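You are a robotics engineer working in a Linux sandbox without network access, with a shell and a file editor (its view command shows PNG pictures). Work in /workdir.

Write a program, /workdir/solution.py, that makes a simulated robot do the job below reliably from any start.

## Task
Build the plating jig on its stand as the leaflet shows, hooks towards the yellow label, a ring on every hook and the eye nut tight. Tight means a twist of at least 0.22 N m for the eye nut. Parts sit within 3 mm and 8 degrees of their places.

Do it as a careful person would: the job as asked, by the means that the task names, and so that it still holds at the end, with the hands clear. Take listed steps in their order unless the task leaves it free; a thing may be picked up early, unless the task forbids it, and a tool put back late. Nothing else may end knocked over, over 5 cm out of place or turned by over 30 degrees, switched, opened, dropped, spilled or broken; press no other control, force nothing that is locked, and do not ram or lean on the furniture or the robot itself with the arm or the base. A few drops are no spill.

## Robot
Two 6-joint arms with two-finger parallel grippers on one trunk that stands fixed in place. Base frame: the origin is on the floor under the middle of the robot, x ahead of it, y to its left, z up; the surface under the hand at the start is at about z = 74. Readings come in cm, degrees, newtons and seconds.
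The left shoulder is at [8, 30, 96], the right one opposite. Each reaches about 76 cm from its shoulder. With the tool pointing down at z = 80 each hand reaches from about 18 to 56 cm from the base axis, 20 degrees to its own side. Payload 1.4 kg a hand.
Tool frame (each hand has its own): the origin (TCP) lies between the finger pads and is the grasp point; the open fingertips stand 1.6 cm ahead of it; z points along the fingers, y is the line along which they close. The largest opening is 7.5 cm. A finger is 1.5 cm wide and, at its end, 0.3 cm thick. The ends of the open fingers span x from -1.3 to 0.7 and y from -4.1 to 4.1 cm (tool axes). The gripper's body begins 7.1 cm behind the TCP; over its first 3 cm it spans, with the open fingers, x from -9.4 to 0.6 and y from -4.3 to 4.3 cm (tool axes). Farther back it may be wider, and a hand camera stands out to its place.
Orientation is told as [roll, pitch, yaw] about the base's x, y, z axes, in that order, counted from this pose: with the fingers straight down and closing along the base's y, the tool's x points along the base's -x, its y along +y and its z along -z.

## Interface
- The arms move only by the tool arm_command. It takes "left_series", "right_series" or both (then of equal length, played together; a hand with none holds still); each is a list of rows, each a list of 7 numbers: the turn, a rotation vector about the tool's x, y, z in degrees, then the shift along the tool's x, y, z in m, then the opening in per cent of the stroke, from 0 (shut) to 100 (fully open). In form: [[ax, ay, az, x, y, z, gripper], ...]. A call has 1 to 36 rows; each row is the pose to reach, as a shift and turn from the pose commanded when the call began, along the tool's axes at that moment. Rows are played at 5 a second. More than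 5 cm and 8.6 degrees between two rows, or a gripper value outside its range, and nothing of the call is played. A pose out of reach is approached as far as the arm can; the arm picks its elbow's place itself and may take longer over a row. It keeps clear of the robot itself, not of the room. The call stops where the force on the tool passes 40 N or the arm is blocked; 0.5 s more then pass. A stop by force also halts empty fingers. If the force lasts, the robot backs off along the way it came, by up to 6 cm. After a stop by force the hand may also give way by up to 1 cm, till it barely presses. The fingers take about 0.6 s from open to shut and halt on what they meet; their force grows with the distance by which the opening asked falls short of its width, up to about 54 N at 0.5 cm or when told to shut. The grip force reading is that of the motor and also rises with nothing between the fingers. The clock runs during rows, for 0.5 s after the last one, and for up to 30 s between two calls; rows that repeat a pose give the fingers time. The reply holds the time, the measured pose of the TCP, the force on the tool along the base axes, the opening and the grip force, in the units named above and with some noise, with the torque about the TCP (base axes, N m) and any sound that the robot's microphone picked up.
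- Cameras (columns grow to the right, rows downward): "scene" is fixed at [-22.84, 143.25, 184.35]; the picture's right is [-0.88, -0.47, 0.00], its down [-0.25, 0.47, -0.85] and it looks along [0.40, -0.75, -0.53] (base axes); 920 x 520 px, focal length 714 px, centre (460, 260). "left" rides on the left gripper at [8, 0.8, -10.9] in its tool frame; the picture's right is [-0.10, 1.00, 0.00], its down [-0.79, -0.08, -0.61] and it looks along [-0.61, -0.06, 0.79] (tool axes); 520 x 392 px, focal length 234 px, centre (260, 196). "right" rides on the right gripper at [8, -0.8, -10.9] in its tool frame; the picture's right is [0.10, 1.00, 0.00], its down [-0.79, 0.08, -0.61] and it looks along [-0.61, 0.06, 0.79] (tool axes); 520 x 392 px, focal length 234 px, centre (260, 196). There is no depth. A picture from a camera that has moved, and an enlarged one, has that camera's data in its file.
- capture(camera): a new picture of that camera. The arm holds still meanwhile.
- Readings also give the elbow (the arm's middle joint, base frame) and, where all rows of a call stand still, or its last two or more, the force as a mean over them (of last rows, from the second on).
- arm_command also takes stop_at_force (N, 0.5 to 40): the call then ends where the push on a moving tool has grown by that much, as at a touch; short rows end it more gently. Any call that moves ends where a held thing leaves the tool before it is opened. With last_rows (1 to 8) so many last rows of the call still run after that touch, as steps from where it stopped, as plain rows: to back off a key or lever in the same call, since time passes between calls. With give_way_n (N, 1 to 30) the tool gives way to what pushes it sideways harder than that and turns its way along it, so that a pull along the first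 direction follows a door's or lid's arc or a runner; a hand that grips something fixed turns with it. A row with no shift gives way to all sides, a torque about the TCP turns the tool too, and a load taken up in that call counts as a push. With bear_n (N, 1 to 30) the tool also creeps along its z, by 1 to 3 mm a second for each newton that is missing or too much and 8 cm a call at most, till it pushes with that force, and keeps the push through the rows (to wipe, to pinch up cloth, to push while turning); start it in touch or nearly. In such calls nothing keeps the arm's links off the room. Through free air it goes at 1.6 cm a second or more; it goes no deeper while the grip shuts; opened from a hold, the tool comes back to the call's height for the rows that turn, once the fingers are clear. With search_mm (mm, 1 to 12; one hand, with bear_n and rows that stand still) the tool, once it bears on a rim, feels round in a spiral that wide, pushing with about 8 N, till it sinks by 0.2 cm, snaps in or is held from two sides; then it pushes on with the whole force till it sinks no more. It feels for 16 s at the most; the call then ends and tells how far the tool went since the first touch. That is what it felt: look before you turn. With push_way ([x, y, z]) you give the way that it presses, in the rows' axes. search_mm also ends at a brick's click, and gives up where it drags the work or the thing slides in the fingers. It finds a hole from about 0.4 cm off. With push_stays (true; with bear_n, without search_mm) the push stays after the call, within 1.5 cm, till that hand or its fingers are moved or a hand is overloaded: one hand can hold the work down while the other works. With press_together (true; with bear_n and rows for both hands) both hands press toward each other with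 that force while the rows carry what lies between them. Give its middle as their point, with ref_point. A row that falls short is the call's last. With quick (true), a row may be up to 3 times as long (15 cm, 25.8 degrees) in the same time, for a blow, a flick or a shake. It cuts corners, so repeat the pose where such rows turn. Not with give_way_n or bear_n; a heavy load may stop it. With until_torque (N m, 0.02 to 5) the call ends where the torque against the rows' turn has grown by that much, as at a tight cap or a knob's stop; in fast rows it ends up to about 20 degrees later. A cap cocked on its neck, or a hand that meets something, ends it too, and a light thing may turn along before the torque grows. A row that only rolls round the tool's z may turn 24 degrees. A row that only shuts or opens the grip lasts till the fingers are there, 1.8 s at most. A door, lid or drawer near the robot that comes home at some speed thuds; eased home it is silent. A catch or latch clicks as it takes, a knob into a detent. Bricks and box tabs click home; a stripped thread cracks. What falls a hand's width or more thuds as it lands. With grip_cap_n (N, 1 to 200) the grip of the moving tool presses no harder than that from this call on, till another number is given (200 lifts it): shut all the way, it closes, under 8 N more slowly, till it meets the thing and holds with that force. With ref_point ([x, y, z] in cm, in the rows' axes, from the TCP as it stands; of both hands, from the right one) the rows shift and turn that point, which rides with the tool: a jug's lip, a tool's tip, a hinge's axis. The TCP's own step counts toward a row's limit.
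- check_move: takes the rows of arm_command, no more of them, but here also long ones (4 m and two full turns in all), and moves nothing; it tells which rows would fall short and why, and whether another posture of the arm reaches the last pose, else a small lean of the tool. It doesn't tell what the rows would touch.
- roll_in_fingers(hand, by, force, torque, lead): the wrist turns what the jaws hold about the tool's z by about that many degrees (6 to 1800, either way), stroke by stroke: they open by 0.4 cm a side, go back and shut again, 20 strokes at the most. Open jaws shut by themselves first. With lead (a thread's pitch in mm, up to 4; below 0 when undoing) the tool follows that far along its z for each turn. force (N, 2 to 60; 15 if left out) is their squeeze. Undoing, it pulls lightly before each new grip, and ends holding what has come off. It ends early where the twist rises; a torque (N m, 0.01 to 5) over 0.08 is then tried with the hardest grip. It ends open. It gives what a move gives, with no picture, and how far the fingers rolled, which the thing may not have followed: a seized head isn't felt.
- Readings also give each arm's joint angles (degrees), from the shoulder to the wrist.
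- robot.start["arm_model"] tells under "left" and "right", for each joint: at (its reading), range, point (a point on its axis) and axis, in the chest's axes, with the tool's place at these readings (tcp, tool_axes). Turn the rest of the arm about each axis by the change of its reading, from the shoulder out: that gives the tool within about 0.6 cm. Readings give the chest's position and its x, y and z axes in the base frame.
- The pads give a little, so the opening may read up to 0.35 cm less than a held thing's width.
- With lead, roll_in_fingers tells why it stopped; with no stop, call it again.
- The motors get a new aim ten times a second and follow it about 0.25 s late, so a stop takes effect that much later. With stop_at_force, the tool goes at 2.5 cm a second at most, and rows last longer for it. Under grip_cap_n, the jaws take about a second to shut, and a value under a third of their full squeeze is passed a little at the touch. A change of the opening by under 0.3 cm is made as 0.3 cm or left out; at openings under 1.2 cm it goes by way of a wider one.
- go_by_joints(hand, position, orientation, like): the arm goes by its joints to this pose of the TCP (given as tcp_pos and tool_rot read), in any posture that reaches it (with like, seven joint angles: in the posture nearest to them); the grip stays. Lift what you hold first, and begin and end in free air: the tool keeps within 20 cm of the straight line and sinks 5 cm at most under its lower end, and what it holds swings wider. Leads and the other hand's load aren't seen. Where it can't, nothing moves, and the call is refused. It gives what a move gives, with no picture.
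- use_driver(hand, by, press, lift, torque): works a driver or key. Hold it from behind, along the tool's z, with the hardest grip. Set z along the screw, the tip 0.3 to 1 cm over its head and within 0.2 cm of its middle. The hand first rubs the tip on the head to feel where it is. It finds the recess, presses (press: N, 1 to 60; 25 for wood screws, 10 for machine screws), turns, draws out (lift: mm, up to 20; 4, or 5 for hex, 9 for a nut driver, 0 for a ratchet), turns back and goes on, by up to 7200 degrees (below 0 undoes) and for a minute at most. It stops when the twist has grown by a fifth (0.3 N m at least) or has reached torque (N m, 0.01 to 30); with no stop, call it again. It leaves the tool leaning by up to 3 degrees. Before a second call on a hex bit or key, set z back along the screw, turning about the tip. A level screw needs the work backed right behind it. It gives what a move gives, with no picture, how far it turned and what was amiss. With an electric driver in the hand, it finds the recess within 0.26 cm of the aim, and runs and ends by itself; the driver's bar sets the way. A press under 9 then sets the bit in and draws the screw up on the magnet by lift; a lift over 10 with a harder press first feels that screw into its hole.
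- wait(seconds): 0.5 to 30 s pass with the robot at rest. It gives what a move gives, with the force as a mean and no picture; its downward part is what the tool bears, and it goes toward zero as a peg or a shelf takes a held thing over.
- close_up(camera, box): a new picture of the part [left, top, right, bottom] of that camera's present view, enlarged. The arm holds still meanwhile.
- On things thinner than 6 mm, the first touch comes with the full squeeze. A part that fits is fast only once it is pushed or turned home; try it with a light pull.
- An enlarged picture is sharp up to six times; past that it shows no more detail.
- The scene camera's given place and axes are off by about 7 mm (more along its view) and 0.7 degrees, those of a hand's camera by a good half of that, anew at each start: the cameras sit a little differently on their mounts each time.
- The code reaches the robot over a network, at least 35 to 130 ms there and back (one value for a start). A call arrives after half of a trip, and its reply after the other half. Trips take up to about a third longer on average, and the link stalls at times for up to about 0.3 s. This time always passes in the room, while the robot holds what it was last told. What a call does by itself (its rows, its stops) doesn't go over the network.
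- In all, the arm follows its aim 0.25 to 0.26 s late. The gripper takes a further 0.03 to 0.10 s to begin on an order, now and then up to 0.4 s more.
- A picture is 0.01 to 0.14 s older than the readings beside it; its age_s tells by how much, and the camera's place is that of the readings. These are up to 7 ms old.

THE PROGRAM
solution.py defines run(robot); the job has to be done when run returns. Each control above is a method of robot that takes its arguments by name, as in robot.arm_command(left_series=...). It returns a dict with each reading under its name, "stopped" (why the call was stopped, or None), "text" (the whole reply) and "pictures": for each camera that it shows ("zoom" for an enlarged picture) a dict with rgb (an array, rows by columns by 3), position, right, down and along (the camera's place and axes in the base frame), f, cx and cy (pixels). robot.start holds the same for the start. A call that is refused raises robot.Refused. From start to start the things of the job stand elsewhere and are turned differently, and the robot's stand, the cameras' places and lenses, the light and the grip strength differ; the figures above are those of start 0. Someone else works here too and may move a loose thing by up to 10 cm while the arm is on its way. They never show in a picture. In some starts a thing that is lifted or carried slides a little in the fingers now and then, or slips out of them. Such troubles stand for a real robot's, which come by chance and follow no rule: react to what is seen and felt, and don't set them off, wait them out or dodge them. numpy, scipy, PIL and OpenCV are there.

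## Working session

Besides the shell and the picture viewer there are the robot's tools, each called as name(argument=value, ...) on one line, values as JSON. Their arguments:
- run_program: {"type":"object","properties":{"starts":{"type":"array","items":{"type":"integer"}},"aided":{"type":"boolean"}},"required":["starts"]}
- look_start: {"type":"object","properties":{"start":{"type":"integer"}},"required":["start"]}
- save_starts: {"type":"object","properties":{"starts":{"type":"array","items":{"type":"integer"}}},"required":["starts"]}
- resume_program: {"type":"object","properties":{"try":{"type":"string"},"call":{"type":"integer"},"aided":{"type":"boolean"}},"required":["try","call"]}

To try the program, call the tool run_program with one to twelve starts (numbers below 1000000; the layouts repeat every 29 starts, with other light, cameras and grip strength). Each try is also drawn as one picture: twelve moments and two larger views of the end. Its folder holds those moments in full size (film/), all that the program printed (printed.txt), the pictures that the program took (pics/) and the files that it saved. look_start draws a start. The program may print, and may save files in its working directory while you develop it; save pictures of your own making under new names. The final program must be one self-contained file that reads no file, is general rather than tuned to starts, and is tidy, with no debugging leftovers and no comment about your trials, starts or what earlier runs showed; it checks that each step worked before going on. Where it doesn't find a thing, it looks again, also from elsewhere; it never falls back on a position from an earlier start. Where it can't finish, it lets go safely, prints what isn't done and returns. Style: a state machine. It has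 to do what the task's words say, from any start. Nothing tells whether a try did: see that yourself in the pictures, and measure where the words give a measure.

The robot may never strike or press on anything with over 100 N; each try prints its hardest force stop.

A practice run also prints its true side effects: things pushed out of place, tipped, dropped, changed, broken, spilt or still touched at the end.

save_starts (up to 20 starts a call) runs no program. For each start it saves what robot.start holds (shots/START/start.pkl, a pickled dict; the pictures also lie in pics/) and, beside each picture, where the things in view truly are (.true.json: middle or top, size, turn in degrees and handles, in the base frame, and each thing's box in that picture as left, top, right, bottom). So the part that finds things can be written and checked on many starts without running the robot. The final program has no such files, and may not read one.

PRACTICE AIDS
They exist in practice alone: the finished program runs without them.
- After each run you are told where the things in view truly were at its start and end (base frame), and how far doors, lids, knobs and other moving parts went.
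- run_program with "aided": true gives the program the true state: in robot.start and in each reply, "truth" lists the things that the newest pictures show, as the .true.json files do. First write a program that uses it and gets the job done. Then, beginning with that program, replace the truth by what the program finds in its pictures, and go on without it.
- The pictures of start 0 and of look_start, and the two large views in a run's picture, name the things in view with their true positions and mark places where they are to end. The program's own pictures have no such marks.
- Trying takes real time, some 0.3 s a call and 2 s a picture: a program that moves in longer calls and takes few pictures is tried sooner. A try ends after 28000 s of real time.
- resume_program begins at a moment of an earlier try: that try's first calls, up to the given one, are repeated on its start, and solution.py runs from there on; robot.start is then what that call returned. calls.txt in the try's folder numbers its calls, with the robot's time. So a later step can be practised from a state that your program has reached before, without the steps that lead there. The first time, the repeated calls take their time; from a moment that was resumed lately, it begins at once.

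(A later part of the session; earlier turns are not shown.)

```bash
cd /workdir; ls; wc -l src/*.py dev/*.py; cat mk.sh; cat src/a_head.py
```

```text
dev
mk.sh
mont.py
pics
runs
shots
solution.py
src
start0
v
   163 src/a_head.py
   204 src/b_shapes.py
   360 src/c_vision.py
   209 src/d_hand.py
   392 src/e_bench.py
   238 src/f_plan.py
   321 src/g_job.py
    61 dev/ba.py
    40 dev/base.py
    18 dev/e1.py
    37 dev/e2.py
    19 dev/e3.py
    98 dev/hooks.py
    49 dev/kin.py
    35 dev/shapes0.py
    58 dev/t1.py
   105 dev/vis.py
    23 dev/x1.py
    16 dev/x2.py
    31 dev/x3.py
    23 dev/x4.py
     3 dev/x5.py
  2503 total
#!/bin/bash
cd /workdir; cat src/*.py "$@" > solution.py; python -c "import ast;ast.parse(open('solution.py').read())"
"""Builds the plating jig: tubes, hook bars, rings, washer and eye nut, in the leaflet's order.

One Kalman filter holds the arms' calibration, the cameras' mounts and the pose of every thing; it is fed by
fitting the things' outlines to pictures. A sampling planner picks hand, grasp and path for each part, and a
state machine takes each part from "find" to "check". Lengths are in cm, angles in degrees unless noted.
"""
import itertools
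import math
from collections import namedtuple
from functools import lru_cache

import cv2
import numpy as np
from scipy.optimize import linear_sum_assignment
from scipy.sparse.csgraph import shortest_path
from scipy.spatial import ConvexHull
from scipy.spatial.distance import cdist

TABLE = 74.0
SIDES = {"left": 1.0, "right": -1.0}
RANDOM = np.random.default_rng(0)


class Trouble(Exception):
    """A step did not work out; the state machine decides what comes next."""


# ---------------------------------------------------------------- poses

def unit(v):
    v = np.asarray(v, float)
    return v / (np.linalg.norm(v, axis=-1, keepdims=True) + 1e-12)


def rotation(vector):
    """Rotation matrix of a rotation vector in radians."""
    return cv2.Rodrigues(np.asarray(vector, float))[0]


def rotation_vector(R):
    axis = np.array([R[2, 1] - R[1, 2], R[0, 2] - R[2, 0], R[1, 0] - R[0, 1]]) / 2
    sine, cosine = np.linalg.norm(axis), (np.trace(R) - 1) / 2
    if sine < 1e-6:
        return axis if cosine > 0 else cv2.Rodrigues(np.ascontiguousarray(R))[0].ravel()
    return axis * math.atan2(sine, cosine) / sine


def turn(axis, degrees):
    """Pose (or stack of poses) turned about the x, y or z axis."""
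    a = np.radians(np.asarray(degrees, float))
    T = np.zeros(a.shape + (4, 4))
    k = "xyz".index(axis)
    i, j = (k + 1) % 3, (k + 2) % 3
    T[..., k, k] = T[..., 3, 3] = 1
    T[..., i, i] = T[..., j, j] = np.cos(a)
    T[..., j, i] = np.sin(a)
    T[..., i, j] = -np.sin(a)
    return T


def shift(x=0.0, y=0.0, z=0.0):
    """Pose (or stack of poses) shifted from the origin."""
    p = np.stack(np.broadcast_arrays(x, y, z), -1)
    T = np.tile(np.eye(4), p.shape[:-1] + (1, 1))
    T[..., :3, 3] = p
    return T


def pose(R, p):
    T = np.eye(4)
    T[:3, :3], T[:3, 3] = R, p
    return T


def inverse(T):
    return np.linalg.inv(T)


def carry(T, points):
    """Points of a frame, seen from its parent."""
    return np.asarray(points, float) @ np.swapaxes(T[..., :3, :3], -1, -2) + (
        T[:3, 3] if T.ndim == 2 else T[..., None, :3, 3])


def nudge(step):
    """Pose of a small step: three shifts and a rotation vector in radians."""
    return pose(rotation(step[3:]), step[:3])


def step_of(T):
    return np.r_[T[:3, 3], rotation_vector(T[:3, :3])]


def apart(A, B):
    """Distance and angle between two poses."""
    step = step_of(inverse(A) @ B)
    return np.linalg.norm(step[:3]), math.degrees(np.linalg.norm(step[3:]))


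def spread(*sigmas):
    """Covariance of a pose from standard deviations: (shift, angle) or three shifts and three angles."""
    s = np.repeat(np.array(sigmas, float), 6 // len(sigmas))
    return np.diag(np.r_[s[:3], np.radians(s[3:])] ** 2)


def ramp(x, low, high):
    return np.clip((x - low) / (high - low), 0, 1)


def azimuth_of(v):
    return math.degrees(math.atan2(v[1], v[0]))


DOWN = turn("y", 180)


def pointing(azimuth, pitch, roll=0.0):
    """Tool orientation: fingers raised by pitch from straight down, towards the azimuth."""
    return turn("z", azimuth) @ turn("y", -np.asarray(pitch)) @ DOWN @ turn("z", roll)


# ---------------------------------------------------------------- the arms' kinematics

LIMITS = np.array([[-148, 173], [-88, 118], [2, 175], [-88, 88], [2, 178], [-118, 118]], float)
UPPER_ARM, FOREARM, FOREARM_RISE, WRIST, HAND, HAND_OFFSET, SHOULDER = 26.4, 24.5, 6.0, 7.4, 16.63, 4.4, 2.0
JOINT_AXES = (2, 1, 1, 1, 0, 2)


def links(sign, q):
    """Frames of the six joints and of the tool, from the arm's base; sign is 1 on the left."""
    q = np.asarray(q, float)
    base = turn("z", -sign * q[..., 0])
    shoulder = base @ shift(SHOULDER) @ turn("y", q[..., 1])
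    elbow = shoulder @ shift(z=UPPER_ARM) @ turn("y", q[..., 2] - 90)
    wrist = elbow @ shift(FOREARM, 0, FOREARM_RISE) @ turn("y", q[..., 3] - 90)
    swing = wrist @ shift(z=-WRIST) @ turn("x", sign * (q[..., 4] - 90))
    roll = swing @ turn("z", sign * q[..., 5])
    return base, shoulder, elbow, wrist, swing, roll, roll @ shift(-HAND_OFFSET, 0, -HAND) @ DOWN


def joints_for(sign, T):
    """Joint angles for tool poses in the arm's base, and how many degrees they have to spare."""
    R = T[..., :3, :3]
    V = T[..., :3, 3] - R @ [HAND_OFFSET, 0, HAND]
    azimuth = np.degrees(np.arctan2(V[..., 1], V[..., 0]))
    level = turn("z", -azimuth)[..., :3, :3] @ R
    pitch = np.arctan2(-level[..., 0, 2], -level[..., 2, 2])
    swing = np.degrees(np.arcsin(np.clip(level[..., 1, 2], -1, 1)))
    out = np.hypot(V[..., 0], V[..., 1]) - SHOULDER + WRIST * np.sin(pitch)
    up = V[..., 2] + WRIST * np.cos(pitch)
    fore = math.hypot(FOREARM, FOREARM_RISE)
    cosine = (out ** 2 + up ** 2 - UPPER_ARM ** 2 - fore ** 2) / (2 * UPPER_ARM * fore)
    bend = np.arccos(np.clip(cosine, -1, 1))
    shoulder = np.degrees(np.arctan2(out, up) - np.arctan2(fore * np.sin(bend), UPPER_ARM + fore * np.cos(bend)))
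    elbow = np.degrees(bend + math.atan2(FOREARM_RISE, FOREARM))
    wrist = (np.degrees(pitch) - shoulder - elbow) % 360 - 180
    rest = (turn("x", -swing) @ turn("y", -np.degrees(pitch)))[..., :3, :3] @ level @ DOWN[:3, :3]
    roll = np.degrees(np.arctan2(rest[..., 1, 0], rest[..., 0, 0]))
    q = np.stack([-sign * azimuth, shoulder, elbow, wrist, 90 + sign * swing, sign * roll], -1)
    spare = np.minimum(q - LIMITS[:, 0], LIMITS[:, 1] - q)
    spare[..., 2] = np.minimum(spare[..., 2], (np.degrees(bend) - 14) / 2 - 100 * np.maximum(cosine - 1, 0))
    spare[..., 4] -= 8
    return q, spare.min(-1)
```

```bash
cd /workdir; cat src/b_shapes.py
```

```text
# ---------------------------------------------------------------- shapes of the things

def block(xs, ys, zs):
    return np.array([[x, y, z] for x in xs for y in ys for z in zs], float)


def circle(radius, count, z=0.0):
    a = np.arange(count) * 2 * math.pi / count
    return np.c_[radius * np.cos(a), radius * np.sin(a), np.full(count, z)]


def drum(radius, low, high, count=32):
    return np.vstack([circle(radius, count, low), circle(radius, count, high)])


def upright_circle(radius, z=0.0):
    return circle(radius, 48)[:, [2, 0, 1]] + [0, 0, z]


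def rounded_triangle(side, radius):
    """Centre line of a triangle in the y-z plane, apex up, about its centroid."""
    points = []
    for corner in (90, 210, 330):
        centre = side / math.sqrt(3) * np.array([math.cos(math.radians(corner)), math.sin(math.radians(corner))])
        arc = np.radians(corner + np.linspace(-60, 60, 5))
        points += list(centre + radius * np.c_[np.cos(arc), np.sin(arc)])
        ahead = np.array([math.cos(math.radians(corner + 150)), math.sin(math.radians(corner + 150))])
        points += list(points[-1] + np.arange(1, 12)[:, None] / 12 * side * ahead)
    return np.c_[np.zeros(len(points)), points]


class Shape:
    """Painted convex pieces and at most one closed wire.

    slim is half the width of its thinnest telling part; rough is how far its outline may be misjudged.
    """

    def __init__(self, pieces=(), wire=None, slim=0.5, rough=0.02):
        self.pieces, self.wire, self.slim, self.rough = pieces, wire, slim, rough
        self.paints = np.array([paint for _, paint in pieces] + ([wire[2]] if wire else []))
        self.planes, self.first = np.zeros((0, 4)), []
        self.ends, self.faces, self.owner = np.zeros((0, 2, 3)), np.zeros((0, 2, 4)), np.zeros(0, int)
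        for index, (points, _) in enumerate(pieces):
            hull = ConvexHull(points)
            self.first.append(len(self.planes))
            self.planes = np.vstack([self.planes, np.unique(hull.equations.round(5) + 0.0, axis=0)])
            creases = [(np.delete(corners, k), [face, other])
                       for face, (corners, others) in enumerate(zip(hull.simplices, hull.neighbors))
                       for k, other in enumerate(others)
                       if other > face and hull.equations[face, :3] @ hull.equations[other, :3] < 0.9999]
            self.ends = np.vstack([self.ends, [points[corners] for corners, _ in creases]])
            self.faces = np.vstack([self.faces, [hull.equations[pair] for _, pair in creases]])
            self.owner = np.r_[self.owner, [index] * len(creases)]
        self.boxes = np.array([[points.min(0), points.max(0)] for points, _ in pieces]
                              + ([[wire[0].min(0) - wire[1], wire[0].max(0) + wire[1]]] if wire else []))
        self.corners = block(*np.array([self.boxes[:, 0].min(0), self.boxes[:, 1].max(0)]).T)
        self.middle = self.corners.mean(0)
        self.radius = np.linalg.norm(self.corners[0] - self.middle)

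    def depths(self, eye, rays):
        """How far along each ray each part is met; infinite for a miss."""
        found = []
        if self.first:
            slope = rays @ self.planes[:, :3].T
            t = -(self.planes[:, :3] @ eye + self.planes[:, 3]) / np.where(np.abs(slope) < 1e-9, 1e-9, slope)
            enter = np.maximum.reduceat(np.where(slope < 0, t, -np.inf), self.first, 1)
            leave = np.minimum.reduceat(np.where(slope >= 0, t, np.inf), self.first, 1)
            found.append(np.where((enter < leave) & (enter > 0), enter, np.inf))
        if self.wire:
            line, length = self.wire[0] - eye, np.linalg.norm(rays, axis=1, keepdims=True)
            along = rays / length @ line.T
            hit = ((line ** 2).sum(1) - along ** 2 < self.wire[1] ** 2) & (along > 0)
            found.append(np.where(hit, along, np.inf).min(1, keepdims=True) / length)
        return np.hstack(found)

    def distance(self, points):
        """Distance of points from the shape, never overstated; negative inside."""
        beyond = np.maximum(self.boxes[:, 0] - points[:, None], points[:, None] - self.boxes[:, 1])
        distance = np.linalg.norm(np.maximum(beyond, 0), axis=2) + np.minimum(beyond.max(2), 0)
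        if self.first:
            faces = np.maximum.reduceat(points @ self.planes[:, :3].T + self.planes[:, 3], self.first, 1)
            distance[:, :len(self.first)] = np.maximum(distance[:, :len(self.first)], faces)
        if self.wire:
            distance[:, -1] = cdist(points, self.wire[0]).min(1) - self.wire[1]
        return distance.min(1)

    def rim(self, eye):
        """The outline as seen from the eye: its segments, their outward directions and their parts."""
        facing = self.faces[..., :3] @ eye + self.faces[..., 3] > 0
        on_rim = facing[:, 0] != facing[:, 1]
        ends, outward, owner = self.ends[on_rim], self.faces[on_rim, :, :3].sum(1), self.owner[on_rim]
        if self.wire:
            line = np.stack([self.wire[0], np.roll(self.wire[0], 1, 0)], 1)
            across = unit(np.cross(line[:, 1] - line[:, 0], line[:, 0] - eye))
            for side in (across, -across):
                ends = np.vstack([ends, line + self.wire[1] * side[:, None]])
                outward, owner = np.vstack([outward, side]), np.r_[owner, [len(self.first)] * len(line)]
        return ends, outward, owner


PLATE_TOP, POST_TOP, STUD_FOOT, STUD_TOP = 1.4, 23.8, 24.2, 26.0
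TUBE_LENGTH, HUB_HEIGHT, WASHER_HEIGHT, EYE_CENTRE = 6.0, 1.6, 0.5, 3.55
HOOK_PLACES = (-12.0, -4.0, 4.0, 12.0)
HOOK_PROFILE = ((-0.5, 1.0), (-1.59, 1.0), (-2.18, 0.4), (-2.88, 0.4), (-3.68, 1.28))
DIP_X, DIP_Z = -2.53, 0.4
SLOT_PITCH, ROW_PITCH, RACK_FLOOR = 4.2, 7.8, 0.9


def bar_pieces():
    section = [(x * a, 0.74 + z * b) for x, z in ((0.52, 0.54), (0.45, 0.61)) for a in (1, -1) for b in (1, -1)]
    pieces = [(block((-1.4, 1.4), (-1.4, 1.4), (0, HUB_HEIGHT)), "green")]
    pieces += [(np.array([(x, sign * y, z) for x, z in section for y in (1.4, 13.0)]), "green") for sign in (1, -1)]
    for place in HOOK_PLACES:
        for stretch in zip(HOOK_PROFILE, HOOK_PROFILE[1:]):
            corners = [(x, place + y, z - down) for x, z in stretch for y in (-0.28, 0.28) for down in (0, 0.27)]
            pieces.append((np.array(corners), "mirror"))
    return pieces


def rack_pieces():
    pieces = [(block((-8.6, 8.6), (-11.9, 11.9), (0, RACK_FLOOR)), "wood")]
    for slot in (np.arange(4) - 1.5) * SLOT_PITCH:
        pieces += [(block((slot + side * 0.35, slot + side * 0.85), (-11.4, 11.4), (RACK_FLOOR, 2.1)), "wood")
                   for side in (1, -1)]
    return pieces


@lru_cache(maxsize=None)
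def hand_shape(opening):
    """Fingers and gripper body in the tool's frame."""
    pieces = [(block((-9.4, 0.6), (-4.5, 4.5), (-9.0, -7.1)), "gripper"),
              (drum(3.0, -19.0, -9.0, 8) - [HAND_OFFSET, 0, 0], "gripper")]
    stations = ((1.6, -0.55, 0.0, 0.22), (-1.5, -3.3, 0.0, 0.72), (-5.7, -7.0, 0.35, 2.7))
    for sign in (1, -1):
        for pair, paint in ((stations[:2], "finger"), (stations[1:], "gripper")):
            pieces.append((np.array([(x, sign * (opening / 2 + y), z) for z, back, inner, outer in pair
                                     for x in (back, 0.62) for y in (inner, outer)]), paint))
        pieces.append((block((-9.4, 0.62), sign * (opening / 2 + np.array([0.35, 2.7])), (-7.1, -5.7)), "gripper"))
    return Shape(pieces, slim=0.6)


SHAPES = {
    "stand": Shape([(block((-6, 6), (-8.5, 8.5), (0, PLATE_TOP)), "grey"),
                    (np.vstack([block((-0.6, 0.6), (-0.6, 0.6), (PLATE_TOP, POST_TOP)),
                                block((-0.4, 0.4), (-0.4, 0.4), (STUD_FOOT,))]), "copper"),
                    (np.vstack([drum(0.36, STUD_FOOT, STUD_TOP - 0.2, 16), circle(0.31, 16, STUD_TOP)]), "copper")],
                   slim=0.6),
    "rack": Shape(rack_pieces()),
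    "leaflet": Shape([(carry(turn("y", 30), block((0, 0.2), (-21, 21), (0, 30.7))), "paper")], slim=3.0, rough=0.3),
    "tube": Shape([(drum(1.4, -TUBE_LENGTH / 2, TUBE_LENGTH / 2), "yellow")], slim=1.0),
    "bar": Shape(bar_pieces(), slim=0.5),
    "washer": Shape([(drum(1.4, -WASHER_HEIGHT / 2, WASHER_HEIGHT / 2), "copper")], slim=0.4),
    "nut": Shape([(drum(1.2, 0, 1.4), "copper")]
                 + [(block((-0.25, 0.25), (0.58 * sign, 1.12 * sign), (1.4, 2.4)), "copper") for sign in (1, -1)],
                 wire=(upright_circle(1.35, EYE_CENTRE), 0.35, "copper"), slim=0.35),
    "large ring": Shape(wire=(upright_circle(2.23), 0.22, "steel"), slim=0.2, rough=0.05),
    "triangle ring": Shape(wire=(rounded_triangle(3.5, 0.45), 0.2, "steel"), slim=0.2, rough=0.05),
    "small ring": Shape(wire=(upright_circle(1.55), 0.2, "brass"), slim=0.2, rough=0.04),
}
RING_KINDS = ("large ring", "triangle ring", "small ring")
RING_SLOTS = [(kind, shift((slot - 1.5) * SLOT_PITCH, (1 - row) * ROW_PITCH, RACK_FLOOR - SHAPES[kind].corners[0, 2]))
              for row, kind in enumerate(RING_KINDS) for slot in range(4)]
LINK_SHAPES = {1: Shape([(block((-3, 3), (-3.3, 3.3), (-3, UPPER_ARM + 3)), "robot")]),
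               2: Shape([(block((-3, FOREARM + 3), (-3.3, 3.3), (0, FOREARM_RISE + 3)), "robot")]),
               3: Shape([(block((-3, 7), (-3.3, 3.3), (-WRIST - 3, 3)), "robot")])}
CHEST = Shape([(block((-20, 9), (-45, 45), (-16, -5)), "robot")])


@lru_cache(maxsize=None)
def hand_balls(sign):
    """Balls that fill the shut hand, in the tool's frame: centre, radius, extra room wanted, and way of opening."""
    rows = ((1.45, (-0.45, 0.45), 0.12, 0.17, 0), (0.7, (-1.1, -0.35, 0.38), 0.18, 0.22, 0),
            (-0.3, (-1.9, -0.8, 0.3), 0.27, 0.3, 0), (-1.5, (-2.9, -1.3, 0.25), 0.37, 0.4, 0.1),
            (-3.0, (-4.0, -2.0, -0.1), 0.8, 0.7, 0.1), (-4.7, (-5.2, -2.8, -0.4), 1.25, 1.0, 0.2),
            (-6.4, (-8.2, -5.4, -2.8, -0.5), 1.5, 1.2, 0.2))
    balls = [(x, side * y, z, radius, room, side) for z, xs, y, radius, room in rows for x in xs for side in (1, -1)]
    balls += [(x, y, -8.05, 1.1, 0.2, 0) for x in (-8.5, -5.8, -3.0, -0.4) for y in (-3.5, -1.75, 0, 1.75, 3.5)]
    balls += [(-HAND_OFFSET, 0, -11.5, 3.3, 0.5, 0), (-HAND_OFFSET, 0, -HAND, 3.8, 0.8, 0), (2, 0, -12, 0.9, 0.3, 0),
              (5, 0, -12, 0.9, 0.3, 0), (8.8, 0.8 * sign, -11.9, 1.7, 0.2, 0)]
    return np.array(balls)


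ARM_BALLS = {1: np.array([(0, 0, z, 4.2, 1.0) for z in (14, 20, UPPER_ARM)]),
             2: np.array([(x, 0, FOREARM_RISE, 3.8, 1.0) for x in (4, 9, 14, 19, FOREARM)]),
             3: np.array([(4, 0, -WRIST, 3.3, 1.0)])}


@lru_cache(maxsize=None)
def load_balls(kind):
    """Balls that fill a carried thing, in its own frame."""
    if kind == "bar":
        balls = [(0, y, 0.75, 0.7) for y in np.linspace(-12.4, 12.4, 19)] + [(0, 0, 0.8, 0.8)]
        balls += [(x, y, 0.7, 0.65) for y in HOOK_PLACES for x in (-1.8, -3.1)]
    elif kind == "tube":
        balls = [(0, 0, z, 1.4) for z in (-1.6, 0, 1.6)]
    elif kind == "nut":
        balls = [(0, 0, 1.2, 1.2), (0, 0, EYE_CENTRE, 1.7)]
    elif kind == "washer":
        balls = [(*point, 0.25) for point in circle(1.15, 8)]
    else:
        balls = [(*point, SHAPES[kind].wire[1]) for point in SHAPES[kind].wire[0][::3]]
    return np.c_[balls, np.zeros((len(balls), 2))]
```

```bash
cd /workdir; cat src/c_vision.py
```

```text
# ---------------------------------------------------------------- pictures

WOOD = np.array([0.21, 0.33, 5.05])
PAINTS = {
    "green": lambda red, warm, light: ramp(-red, 0.05, 0.35),
    "yellow": lambda red, warm, light: ramp(warm - 1.5 * red, 0.25, 0.6) * ramp(red, -0.1, 0),
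    "copper": lambda red, warm, light: ramp(red, 0.29, 0.43) * ramp(warm - 1.5 * red, 0.35, 0.15),
    "grey": lambda red, warm, light: ramp(warm, 0.25, 0.1) * ramp(red, -0.25, -0.12),
    "finger": lambda red, warm, light: ramp(warm, 0.3, 0.15) * ramp(light, 4.9, 4.4),
    "paper": lambda red, warm, light: ramp(warm, 0.22, 0.12) * ramp(red, -0.12, -0.05) * ramp(light, 4.9, 5.15),
    "steel": lambda red, warm, light: ramp(warm + red, 0.6, 0.3) * ramp(red, -0.25, -0.12),
    "brass": lambda red, warm, light: ramp(warm, 0.55, 0.85),
    "table": lambda red, warm, light: ramp(abs(red - 0.22), 0.16, 0.1) * ramp(abs(warm - 0.38), 0.24, 0.16),
}


class View:
    """One picture, with the frame of its camera and the camera's colour cast."""

    def __init__(self, picture, frame, cast):
        self.rgb, self.frame, self.cast = picture["rgb"].astype(np.float32), frame, cast
        self.focal, self.centre = picture["f"], np.array([picture["cx"], picture["cy"]])
        self.size = np.array(self.rgb.shape[1::-1])
        self.maps = {}
        self.refresh()

    def refresh(self):
        self.camera = self.frame.world()
        self.eye = self.camera[:3, 3]

    def local(self, points):
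        return (points - self.eye) @ self.camera[:3, :3]

    def project(self, points):
        local = self.local(points)
        return self.centre + self.focal * local[..., :2] / np.maximum(local[..., 2:], 0.5)

    def rays(self, pixels):
        flat = (pixels - self.centre) / self.focal
        return np.concatenate([flat, np.ones(flat.shape[:-1] + (1,))], -1) @ self.camera[:3, :3].T

    def on_level(self, pixels, z):
        rays = self.rays(pixels)
        return self.eye + rays * (z - self.eye[2]) / np.minimum(rays[..., 2:], -1e-3)

    def inside(self, pixels, border=4):
        return np.all((pixels > border) & (pixels < self.size - border), -1)

    def colour(self, rgb):
        """Redness, warmth and lightness, with the camera's cast taken out."""
        r, g, b = np.moveaxis(np.log(rgb + 6), -1, 0)
        return r - g - self.cast[0], g - b - self.cast[1], (r + g + b) / 3 - self.cast[2]

    def paint_map(self, paint, blur=0):
        if (paint, blur) not in self.maps:
            if blur:
                self.maps[paint, blur] = cv2.GaussianBlur(self.paint_map(paint), (0, 0), blur / 2)
            else:
                self.maps[paint, blur] = PAINTS[paint](*self.colour(self.rgb)).astype(np.float32)
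        return self.maps[paint, blur]

    def slopes(self, points, normals, origin):
        """How the points move along their normals in the picture, per step of their thing about the origin."""
        local = self.local(points)
        gradient = np.c_[normals, -(normals * local[:, :2]).sum(1) / local[:, 2]] * self.focal / local[:, 2:]
        gradient = gradient @ self.camera[:3, :3].T
        return np.c_[gradient, np.cross(points - origin, gradient)]


def lookup(image, pixels):
    pixels = (pixels - 0.5).astype(np.float32)
    return cv2.remap(image, pixels[..., 0], pixels[..., 1], cv2.INTER_LINEAR, borderMode=cv2.BORDER_REPLICATE)


def colour_cast(view):
    """How many samples of the table's wood show, and the camera's cast that they give."""
    pixels = view.project(block(np.arange(28, 62.0), np.arange(-25, 60.0), (TABLE,)))
    pixels = pixels[view.inside(pixels)]
    if len(pixels) < 300:
        return 0, view.cast
    red, warm, light = view.colour(lookup(view.rgb, pixels[None])[0])
    wood = (red > 0.08) & (red < 0.5) & (warm > 0.15) & (warm < 0.7) & (light > 4.2)
    if wood.sum() < 200:
        return 0, view.cast
    return wood.sum(), np.median([red[wood], warm[wood], light[wood]], 1) - WOOD + view.cast


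def first_hits(view, pixels, shape, T):
    """Depth at which each pixel's ray meets each part of a shape."""
    rays, to_middle = view.rays(pixels), carry(T, shape.middle) - view.eye
    near = np.linalg.norm(np.cross(unit(rays), to_middle), axis=1) < shape.radius
    depths = np.full((len(pixels), len(shape.paints)), np.inf)
    if near.any():
        depths[near] = shape.depths((view.eye - T[:3, 3]) @ T[:3, :3], rays[near] @ T[:3, :3])
    return depths


def outline(view, shape, T, others, gap=6.0):
    """Points of a shape's outline that should show in the picture, their picture normals and their paints."""
    ends, outward, owner = shape.rim((view.eye - T[:3, 3]) @ T[:3, :3])
    ends, outward = carry(T, ends), outward @ T[:3, :3].T
    pixels = view.project(ends)
    lengths = np.linalg.norm(np.diff(np.clip(pixels, -view.size, 2 * view.size), axis=1)[:, 0], axis=1)
    lengths *= np.isin(shape.paints[owner], list(PAINTS))
    counts = np.diff(np.r_[0, np.round(np.cumsum(np.minimum(lengths / gap, 120)))]).astype(int)
    which = np.repeat(np.arange(len(counts)), counts)
    share = (np.arange(len(which)) - (np.cumsum(counts) - counts)[which] + 0.5) / counts[which]
    along = ends[which, 1] - ends[which, 0]
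    points = ends[which, 0] + along * share[:, None]
    shown = view.inside(view.project(points)) & (view.local(points)[:, 2] > 2)
    which, along, points = which[shown], along[shown], points[shown]
    pixels, depth, owner = view.project(points), view.local(points)[:, 2:], owner[which]
    normals = unit(view.project(points + along * 1e-3) - pixels)[:, ::-1] * [-1, 1]
    normals *= np.sign(((view.project(points + 1e-3 * outward[which]) - pixels) * normals).sum(1))[:, None]
    paints, count = shape.paints[owner], len(points)
    probes = np.vstack([pixels - 1.5 * normals, pixels + 3.0 * normals])
    clear = np.ones(count, bool)
    for index, (other, place) in enumerate([(shape, T)] + others):
        hits = first_hits(view, probes, other, place)
        if index == 0:
            hits[np.arange(count), owner] = np.inf
        alike = np.isfinite(hits[count:]) & (paints[:, None] == other.paints)
        clear &= ~((np.minimum(hits[:count], hits[count:]) < depth - 0.1) | alike).any(1)
    return points[clear], normals[clear], paints[clear]


def find_edges(view, pixels, normals, paints, reach):
    """Where along each normal its paint ends, and how clearly."""
    offsets = np.arange(-reach - 4, reach + 5.0)
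    line = pixels[:, None] + offsets[:, None] * normals[:, None]
    tangents = normals[:, None, ::-1] * [-1, 1]
    rgb = sum(lookup(view.rgb, line + k * tangents) for k in (-1, 0, 1)) / 3
    colour, painted = view.colour(rgb), np.zeros(rgb.shape[:2])
    for paint in set(paints):
        painted[paints == paint] = PAINTS[paint](*colour)[paints == paint]

    def mean_at(values, *places):
        return sum(values[:, k:k + 2 * reach + 1] for k in places) / len(places)

    jump = np.linalg.norm(mean_at(rgb, 3) - mean_at(rgb, 5), axis=2)
    score = (mean_at(painted, 1, 2, 3) - mean_at(painted, 5, 6, 7)) * (0.6 + 0.4 * ramp(jump, 0, 60))
    places, rows = np.arange(-reach, reach + 1), np.arange(len(pixels))
    best = np.argmax(score * (1 - 0.4 * (places / (reach + 1)) ** 2), 1)
    near = rgb[rows[:, None], best[:, None] + np.arange(9)]
    change = np.maximum((-np.diff(near, axis=1) * (near[:, :2] - near[:, 7:]).mean(1)[:, None]).sum(2), 0)
    change[:, [0, -1]] = 0
    change = np.maximum(change - 0.3 * change.max(1, keepdims=True), 0)
    return places[best] + change @ (np.arange(8) - 3.5) / (change.sum(1) + 1e-9), score[rows, best]


def stepped(T, step, origin):
    """T after a step in world axes about the origin."""
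    R = rotation(step[3:])
    return pose(R, origin - R @ origin + step[:3]) @ T


def coarse_step(view, shape, T, others, prior):
    """Random search, within the prior, for the step that lays the outline on its paints' borders."""
    origin = T[:3, 3]
    points, normals, paints = outline(view, shape, T, others)
    if len(points) < 8:
        return np.zeros(6)
    picked = RANDOM.permutation(len(points))[:90]
    points, normals, paints = points[picked], normals[picked], paints[picked]
    root = np.linalg.cholesky(prior)
    slopes = view.slopes(points, normals, origin) @ root
    stiffness = slopes.T @ slopes / len(points)
    doubt = math.sqrt(np.trace(stiffness))
    if doubt < 1.0:
        return np.zeros(6)
    slim = shape.slim * view.focal / np.median(view.local(points)[:, 2])
    scale = max(min(doubt / 1.5, slim), 1.5)
    tries = RANDOM.normal(size=(int(np.clip(400 * doubt / scale, 400, 2000)), 6)) * 1.3
    tries[0] = 0
    for _ in range(4 + int(math.log2(scale))):
        steps = tries @ root.T
        pixels = view.project(points + steps[:, None, :3] + np.cross(steps[:, None, 3:], points - origin))
        score, blur = -0.008 * (tries ** 2).sum(1), 2 ** int(math.log2(scale))
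        for paint in set(paints):
            image, k = view.paint_map(paint, blur), paints == paint
            inner, outer = (lookup(image, pixels[:, k] + sign * scale * normals[k]) for sign in (-1, 1))
            score += (inner - outer).sum(1) / len(points)
        best = tries[np.argsort(-score)[:12]]
        jitter = np.linalg.cholesky(np.linalg.inv(3 * np.eye(6) + stiffness / (0.7 * scale) ** 2))
        tries = np.vstack([best, np.repeat(best, 20, 0) + RANDOM.normal(size=(240, 6)) @ jitter.T])
        scale = max(scale * 0.6, 1.5)
    return root @ best[0]


class Fit:
    """A shape's outline fitted to a picture, starting from a pose T with a prior on steps about its origin."""

    def __init__(self, view, shape, T, others, prior):
        origin, self.quality, self.count, self.surprise = T[:3, 3], 0.0, 0, 0.0
        self.step, self.covariance, self.pose = coarse_step(view, shape, T, others, prior), prior, T
        certainty = np.linalg.inv(prior)
        for reach in (5, 3, 2):
            place = stepped(T, self.step, origin)
            points, normals, paints = outline(view, shape, place, others, 5.0)
            self.count = len(points)
            if self.count < 10:
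                return
            offsets, score = find_edges(view, view.project(points), normals, paints, reach)
            slopes = np.c_[view.slopes(points, normals, place[:3, 3]), np.ones(self.count)]
            noise = np.hypot(0.4, shape.rough * view.focal / view.local(points)[:, 2])
            base = np.zeros((7, 7))
            base[:6, :6], base[6, 6] = certainty, 1 / (0.7 * np.median(noise)) ** 2
            change = np.zeros(7)
            for _ in range(4):
                miss = offsets - slopes @ change
                trust = (score > 0.2) / (1 + (miss / np.maximum(0.5 * reach, 1.5 * noise)) ** 2) ** 2
                weights = trust / noise ** 2 * min(1.0, 30 / (trust.sum() + 1e-9))
                total = base + slopes.T @ (slopes * weights[:, None])
                change = np.linalg.solve(total, slopes.T @ (weights * offsets) - base @ np.r_[self.step, 0])
            self.step = np.r_[self.step[:3] + change[:3],
                              rotation_vector(rotation(change[3:6]) @ rotation(self.step[3:]))]
        self.pose, self.covariance = stepped(T, self.step, origin), np.linalg.inv(total)[:6, :6]
        self.quality = np.mean((score > 0.2) & (np.abs(offsets - slopes @ change) < np.maximum(1.2, 1.5 * noise)))
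        self.surprise = self.step @ certainty @ self.step


# ---------------------------------------------------------------- what is believed about the poses

def skew(v):
    return np.array([[0, -v[2], v[1]], [v[2], 0, -v[0]], [-v[1], v[0], 0]])


class Belief:
    """Covariance of the errors of all frames, six numbers each."""

    def __init__(self):
        self.frames, self.covariance = [], np.zeros((0, 0))

    def enrol(self, frame):
        frame.slots = slice(len(self.covariance), len(self.covariance) + 6)
        self.frames.append(frame)
        self.covariance = np.pad(self.covariance, (0, 6))

    def snapshot(self):
        return self.covariance.copy(), [(frame, dict(vars(frame))) for frame in self.frames]

    def restore(self, snapshot):
        self.covariance, self.frames = snapshot[0], [frame for frame, _ in snapshot[1]]
        for frame, state in snapshot[1]:
            vars(frame).update(state)

    def reset(self, frame, doubt):
        self.covariance[frame.slots] = self.covariance[:, frame.slots] = 0
        self.loosen(frame, doubt)

    def loosen(self, frame, doubt):
        self.covariance[frame.slots, frame.slots] += doubt

    def fade(self, frame, keep, doubt):
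        """Lets a frame's offset fade towards zero and its covariance towards the given one."""
        frame.T = nudge(keep * step_of(frame.T))
        self.covariance[frame.slots] *= keep
        self.covariance[:, frame.slots] *= keep
        self.loosen(frame, doubt * (1 - keep ** 2))

    def relative(self, frame, reference, origin):
        """How the errors move a frame against another, about the origin, and the covariance of that."""
        effect = frame.effect(origin) - reference.effect(origin)
        return effect, effect @ self.covariance @ effect.T + spread(0.01, 0.02)

    def absorb(self, frame, camera, fit):
        """Takes in a fit of a frame's pose against a camera."""
        wanted = inverse(camera.world()) @ fit.pose
        effect, prior = self.relative(frame, camera, frame.world()[:3, 3])
        gain = self.covariance @ effect.T @ np.linalg.inv(prior)
        self.covariance -= gain @ (prior - fit.covariance) @ gain.T
        self.covariance = (self.covariance + self.covariance.T) / 2
        for _ in range(2 if np.linalg.norm(fit.step[3:]) > 0.02 else 1):
            goal, now = camera.world() @ wanted, frame.world()
            errors = gain @ np.r_[goal[:3, 3] - now[:3, 3], rotation_vector(goal[:3, :3] @ now[:3, :3].T)]
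            for each in self.frames:
                each.correct(errors[each.slots])


class Frame:
    """An uncertain pose on a parent frame; None is the world."""

    def __init__(self, belief, parent, T, doubt):
        self.belief = belief
        belief.enrol(self)
        self.put(parent, T, doubt)

    def put(self, parent, T, doubt):
        self.parent, self.T = parent, T
        self.belief.reset(self, doubt)

    def world(self):
        return self.T if self.parent is None else self.parent.world() @ self.T

    def correct(self, errors):
        self.T = self.T @ nudge(errors)

    def own_effect(self, origin):
        T = self.world()
        R = T[:3, :3]
        return np.block([[R, skew(T[:3, 3] - origin) @ R], [np.zeros((3, 3)), R]])

    def effect(self, origin):
        """This frame's step about the origin, in world axes, per error of every frame."""
        effect = np.zeros((6, len(self.belief.covariance))) if self.parent is None else self.parent.effect(origin)
        effect[:, self.slots] = self.own_effect(origin)
        return effect


class Linkage(Frame):
    """An arm from its base to its tool; its errors are the offsets of the joint readings."""

    def __init__(self, belief, base, sign, reading):
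        self.sign, self.offsets = sign, np.zeros(6)
        super().__init__(belief, base, np.eye(4), np.diag(np.radians([1.5, 1.0, 1.5, 2.0, 2.5, 3.0]) ** 2))
        self.read(reading)

    def read(self, reading):
        self.reading = reading
        self.links = links(self.sign, reading + self.offsets)
        self.T = self.links[-1]

    def correct(self, errors):
        self.offsets = self.offsets + np.degrees(errors)
        self.read(self.reading)

    def own_effect(self, origin):
        base, senses = self.parent.world(), (-self.sign, 1, 1, 1, self.sign, self.sign)
        columns = []
        for link, axis, sense in zip(self.links, JOINT_AXES, senses):
            T = base @ link
            columns.append(np.r_[np.cross(T[:3, 3] - origin, T[:3, axis]), T[:3, axis]] * sense)
        return np.array(columns).T


class Thing(Frame):
    """A frame with a shape. Its slack tells how far it may have moved on its parent since it was last seen."""

    def __init__(self, belief, kind, parent, T, doubt):
        self.kind, self.shape, self.last_fit = kind, SHAPES[kind], None
        super().__init__(belief, parent, T, doubt)

    def put(self, parent, T, doubt, slack=None):
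        super().put(parent, T, doubt)
        self.slack, self.lost = doubt if slack is None else slack, False

    def stir(self, share):
        self.belief.loosen(self, self.slack * share ** 2)

    def middle(self):
        return carry(self.world(), self.shape.middle)


def in_own_axes(doubt, T):
    """A covariance of steps in a parent's frame, as one of steps of the thing at T."""
    back = T[:3, :3].T
    adjoint = np.block([[back, -back @ skew(T[:3, 3])], [np.zeros((3, 3)), back]])
    return adjoint @ doubt @ adjoint.T
```

```bash
cd /workdir; cat src/d_hand.py
```

```text
# ---------------------------------------------------------------- moving an arm

STROKE = 7.5
PLAY = np.array([0.2, 0.03, 0.05, 0.06, 0.08, 0.18])
FRICTION_BAND = np.array([0.32, 1.15, 1.0, 1.05, 0.85, 0.9]) + PLAY
RUN_UP = np.array([0.5, 0.7, 0.8, 0.8, 0.7, 0.8])


class Slipped(Trouble):
    """The held thing has left the fingers."""


def pose_from_reading(position, angles):
    roll, pitch, yaw = angles
    return shift(*position) @ turn("z", yaw) @ turn("y", pitch) @ turn("x", roll) @ DOWN


def camera_from_picture(picture):
    u, _, v = np.linalg.svd(np.array([picture["right"], picture["down"], picture["along"]]).T)
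    return pose(u @ v, picture["position"])


def between(A, B, spacing=1.0):
    """Poses on the straight way from A to B, A left out."""
    distance, angle = apart(A, B)
    step, count = step_of(inverse(A) @ B), int(max(distance, angle / 3) / spacing) + 1
    return np.array([A @ nudge(step * k / count) for k in range(1, count + 1)])


class Hand:
    """One arm. Each joint trails its aim by a bias plus a friction band; both are learnt and led by."""

    def __init__(self, robot, belief, side):
        start = robot.start
        self.robot, self.belief, self.side, self.sign = robot, belief, side, SIDES[side]
        self.origin = shift(*start["chest position"]) @ shift(6, 30 * self.sign)
        read = pose_from_reading(start[side + "_tcp_pos"], start[side + "_tool_rot"])
        self.reading = joints_for(self.sign, inverse(self.origin) @ read)[0]
        self.joints, self.aim, self.heading = self.reading.copy(), self.reading.copy(), np.zeros(6)
        self.lag = np.c_[np.zeros(6), FRICTION_BAND]
        self.lag_doubt = np.tile(np.diag([0.25, 0.2]) ** 2, (6, 1, 1))
        camera = camera_from_picture(start["pictures"][side])
        self.mount = pose((inverse(read) @ camera)[:3, :3], (8.01, 0.784 * self.sign, -10.93))
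        self.picture_shift = shift(*(read @ self.mount - camera)[:3, 3])
        self.base = Frame(belief, None, self.origin, spread(0.8, 1.0))
        self.linkage = Linkage(belief, self.base, self.sign, self.joints)
        self.tool = Frame(belief, self.linkage, np.eye(4), self.wobble())
        self.camera = Frame(belief, self.tool, self.mount, spread(0.4, 0.5))
        self.opening = self.width = STROKE
        self.cast, self.wood_seen = np.zeros(3), 0
        self.load, self.reply, self.adrift, self.first_picture = None, start, False, start["pictures"][side]

    def wobble(self):
        """Covariance of the part of the tool's pose error that changes with every move."""
        T = self.linkage.world()
        effect = np.kron(np.eye(2), T[:3, :3].T) @ self.linkage.own_effect(T[:3, 3])
        return effect @ effect.T * math.radians(0.16) ** 2 + spread(0.09, 0.15)

    def pose(self):
        return self.tool.world()

    def frames(self, joints):
        """World frames of the links and of the tool at these joint angles."""
        frames = [self.base.T @ link for link in links(self.sign, joints + self.linkage.offsets)]
        return frames[:-1] + [frames[-1] @ self.tool.T]

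    def solve(self, T):
        """Joint angles that truly bring the tool to T, and the degrees that they have to spare."""
        joints, spare = joints_for(self.sign, inverse(self.base.T) @ T @ inverse(self.tool.T))
        joints = joints - self.linkage.offsets
        return joints, np.minimum(spare, np.minimum(joints - LIMITS[:, 0], LIMITS[:, 1] - joints).min(-1) - 1.5)

    def parts(self):
        """Shapes and poses of the hand and the arm, as they hide things."""
        frames = self.frames(self.joints)
        return [(hand_shape(round(self.width, 1)), frames[-1])] + [(s, frames[k]) for k, s in LINK_SHAPES.items()]

    def bulk(self):
        """Generous balls round the arm, for the other one to keep out of: centres and radii."""
        frames = self.frames(self.joints)
        groups = [(frames[-1], np.array([(0, 0, -1, 5.0), (-4.4, 0, -7, 8.0), (-4.4, 0, -16, 4.5), (8, 0, -12, 3.0)])),
                  (frames[1], np.array([(0, 0, 0, 6.0), (0, 0, 7, 5.0)]))]
        groups += [(frames[k], balls) for k, balls in ARM_BALLS.items()]
        return np.vstack([np.c_[carry(T, balls[:, :3]), balls[:, 3] + 2.0] for T, balls in groups])

    def take_pose(self, read):
        reading = joints_for(self.sign, inverse(self.origin) @ read)[0]
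        moved = np.linalg.norm(reading - self.reading)
        self.joints, self.reading = np.clip(self.joints, reading - PLAY, reading + PLAY), reading
        self.linkage.read(self.joints)
        if moved > 0.25:
            self.belief.fade(self.tool, math.exp(-moved / 25) * (1 - 0.15 * min(moved / 2, 1)), self.wobble())

    def take(self, reply):
        self.reply, self.width = reply, reply[self.side + "_grip_width"]
        self.take_pose(pose_from_reading(reply[self.side + "_tcp_pos"], reply[self.side + "_tool_rot"]))

    def picture(self, box=None):
        reply = self.robot.capture(camera=self.side) if box is None else self.robot.close_up(camera=self.side, box=box)
        picture = reply["pictures"][self.side if box is None else "zoom"]
        self.take_pose(self.picture_shift @ camera_from_picture(picture) @ inverse(self.mount))
        return View(picture, self.camera, self.cast)

    def order(self, control, **arguments):
        try:
            self.take(getattr(self.robot, control)(**arguments))
        except self.robot.Refused as refusal:
            raise Trouble(f"a move was refused: {refusal}") from refusal

    def play(self, aims, **options):
        """Plays joint aims as rows; says whether they all ran."""
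        poses = list(links(self.sign, np.vstack([self.aim, aims]))[-1])
        rows = poses[:1]
        for T in poses[1:]:
            distance, angle = apart(rows[-1], T)
            rows += [T] if distance < 4.8 and angle < 8.2 else list(between(rows[-1], T, 2.5))
        for first in range(0, len(rows) - 1, 36):
            steps = [step_of(inverse(rows[first]) @ T) for T in rows[first + 1:first + 37]]
            series = [[*np.degrees(step[3:]).tolist(), *(step[:3] / 100).tolist(), self.opening / STROKE * 100]
                      for step in steps]
            self.order("arm_command", **{self.side + "_series": series}, **options)
            self.aim = joints_for(self.sign, rows[first + len(steps)])[0]
            if self.reply["stopped"] or "out of reach" in self.reply["text"]:
                self.adrift = True
                if self.reply["stopped"] or np.abs(self.aim - self.reading).max() > 3:
                    self.aim, self.heading = self.reading.copy(), np.zeros(6)
                    self.check_load()
                    return False
        self.check_load()
        return True

    def anchor(self):
        """After a stop the commanded pose is known only roughly; this sets it to the present pose."""
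        if self.adrift:
            position, angles = (self.reply[self.side + name] for name in ("_tcp_pos", "_tool_rot"))
            self.order("go_by_joints", hand=self.side, position=position, orientation=angles,
                       like=self.reply[self.side + "_joint angles"])
            self.aim = joints_for(self.sign, inverse(self.origin) @ pose_from_reading(position, angles))[0]
            self.adrift, self.heading = False, np.zeros(6)

    def check_load(self):
        if self.load is not None and self.opening == 0 and self.width < 0.08:
            raise Slipped(f"the {self.load.kind} slipped out")

    def schedule(self, path, pace):
        """Joint goals, one a row, that start and end gently; pace 1 is about 17 cm a second."""
        path = np.vstack([np.linspace(a, b, int(np.abs(b - a).max() / 3) + 2)[:-1] for a, b in zip(path, path[1:])]
                         + [path[-1:]])
        tools = links(self.sign, path)[-1]
        spans = [max(d / 3.5, a / 6.5) for d, a in map(apart, tools, tools[1:])]
        clock = np.r_[0, np.cumsum(np.maximum(spans, np.abs(np.diff(path, axis=0)).max(1) / 7))]
        count = int(clock[-1] / pace + 2.3 * min(1.0, math.sqrt(clock[-1] / pace))) + 1
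        speeds = np.minimum(np.minimum(np.arange(count) + 1, count - np.arange(count) - 0.4) / 3, 1)
        return np.array([np.interp(np.cumsum(speeds) / speeds.sum() * clock[-1], clock, q) for q in path.T]).T

    def steer(self, goals, free=True, **options):
        """Plays joint goals, each led by its joint's lag. Only free moves teach the lags."""
        aims, turned_at, before = [], self.joints.copy(), self.joints
        for goal in goals:
            moving = np.abs(goal - turned_at) > 0.1
            self.heading = np.where(moving, np.sign(goal - turned_at), self.heading)
            turned_at = np.where(moving, goal, turned_at)
            aims.append(goal + self.lag[:, 0] + self.heading * self.lag[:, 1])
        ran = self.play(np.clip(aims + aims[-1:], LIMITS[:, 0] + 0.5, LIMITS[:, 1] - 0.5), **options)
        if ran and free:
            self.learn_lag(np.abs(self.joints - before), np.abs(goals[-1] - goals[max(len(goals) - 5, 0)]))
        return ran

    def learn_lag(self, travel, last_stretch):
        self.lag_doubt[:, 0, 0] += (0.003 * np.linalg.norm(travel)) ** 2
        for k in np.flatnonzero((travel > RUN_UP) & (last_stretch > RUN_UP)):
            row = np.array([1, self.heading[k]])
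            gain = self.lag_doubt[k] @ row / (row @ self.lag_doubt[k] @ row + 0.15 ** 2)
            self.lag[k] += gain * np.clip(self.aim[k] - self.joints[k] - row @ self.lag[k], -0.6, 0.6)
            self.lag_doubt[k] += np.diag([0, 0.02 ** 2]) - np.outer(gain, row @ self.lag_doubt[k])

    def follow(self, path, pace=1.0, free=True, **options):
        return self.steer(self.schedule(np.vstack([self.joints, path]), pace), free, **options)

    def trace(self, poses, pace=0.5, free=True, **options):
        path, spare = self.solve(np.asarray(poses))
        if spare.min() < -1.0:
            raise Trouble("a pose is out of reach")
        return self.follow(path, pace, free, **options)

    def line(self, T, pace=0.5, free=True, **options):
        return self.trace(between(self.pose(), T), pace, free, **options)

    def miss(self, T):
        return self.pose()[:3, 3] - T[:3, 3]

    def settle(self, T, away, tolerances):
        """While T is missed, backs off and comes again with every joint sliding, so that the lags repeat."""
        for attempt in range(3):
            if np.linalg.norm(self.miss(T) / tolerances) < 1 + 0.25 * attempt:
                return
            goal = self.solve(T)[0]
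            back = self.solve(shift(*away) @ T)[0] - goal
            back = np.where(np.abs(back) > RUN_UP, back, np.copysign(RUN_UP, back + 0.1))
            self.steer(goal + np.array([0.7, 1, 1, 1, 0.7, 0.4, 0.15, 0, 0])[:, None] * back, free=False)
            self.lag[:, 0] += 0.7 * np.clip(goal - self.joints, -0.4, 0.4)
            self.lag_doubt[:, 0, 0] += 0.05 ** 2

    def grip(self, opening, rows=2, **options):
        self.opening = opening
        self.play([self.aim] * rows, **options)
        return self.width
```

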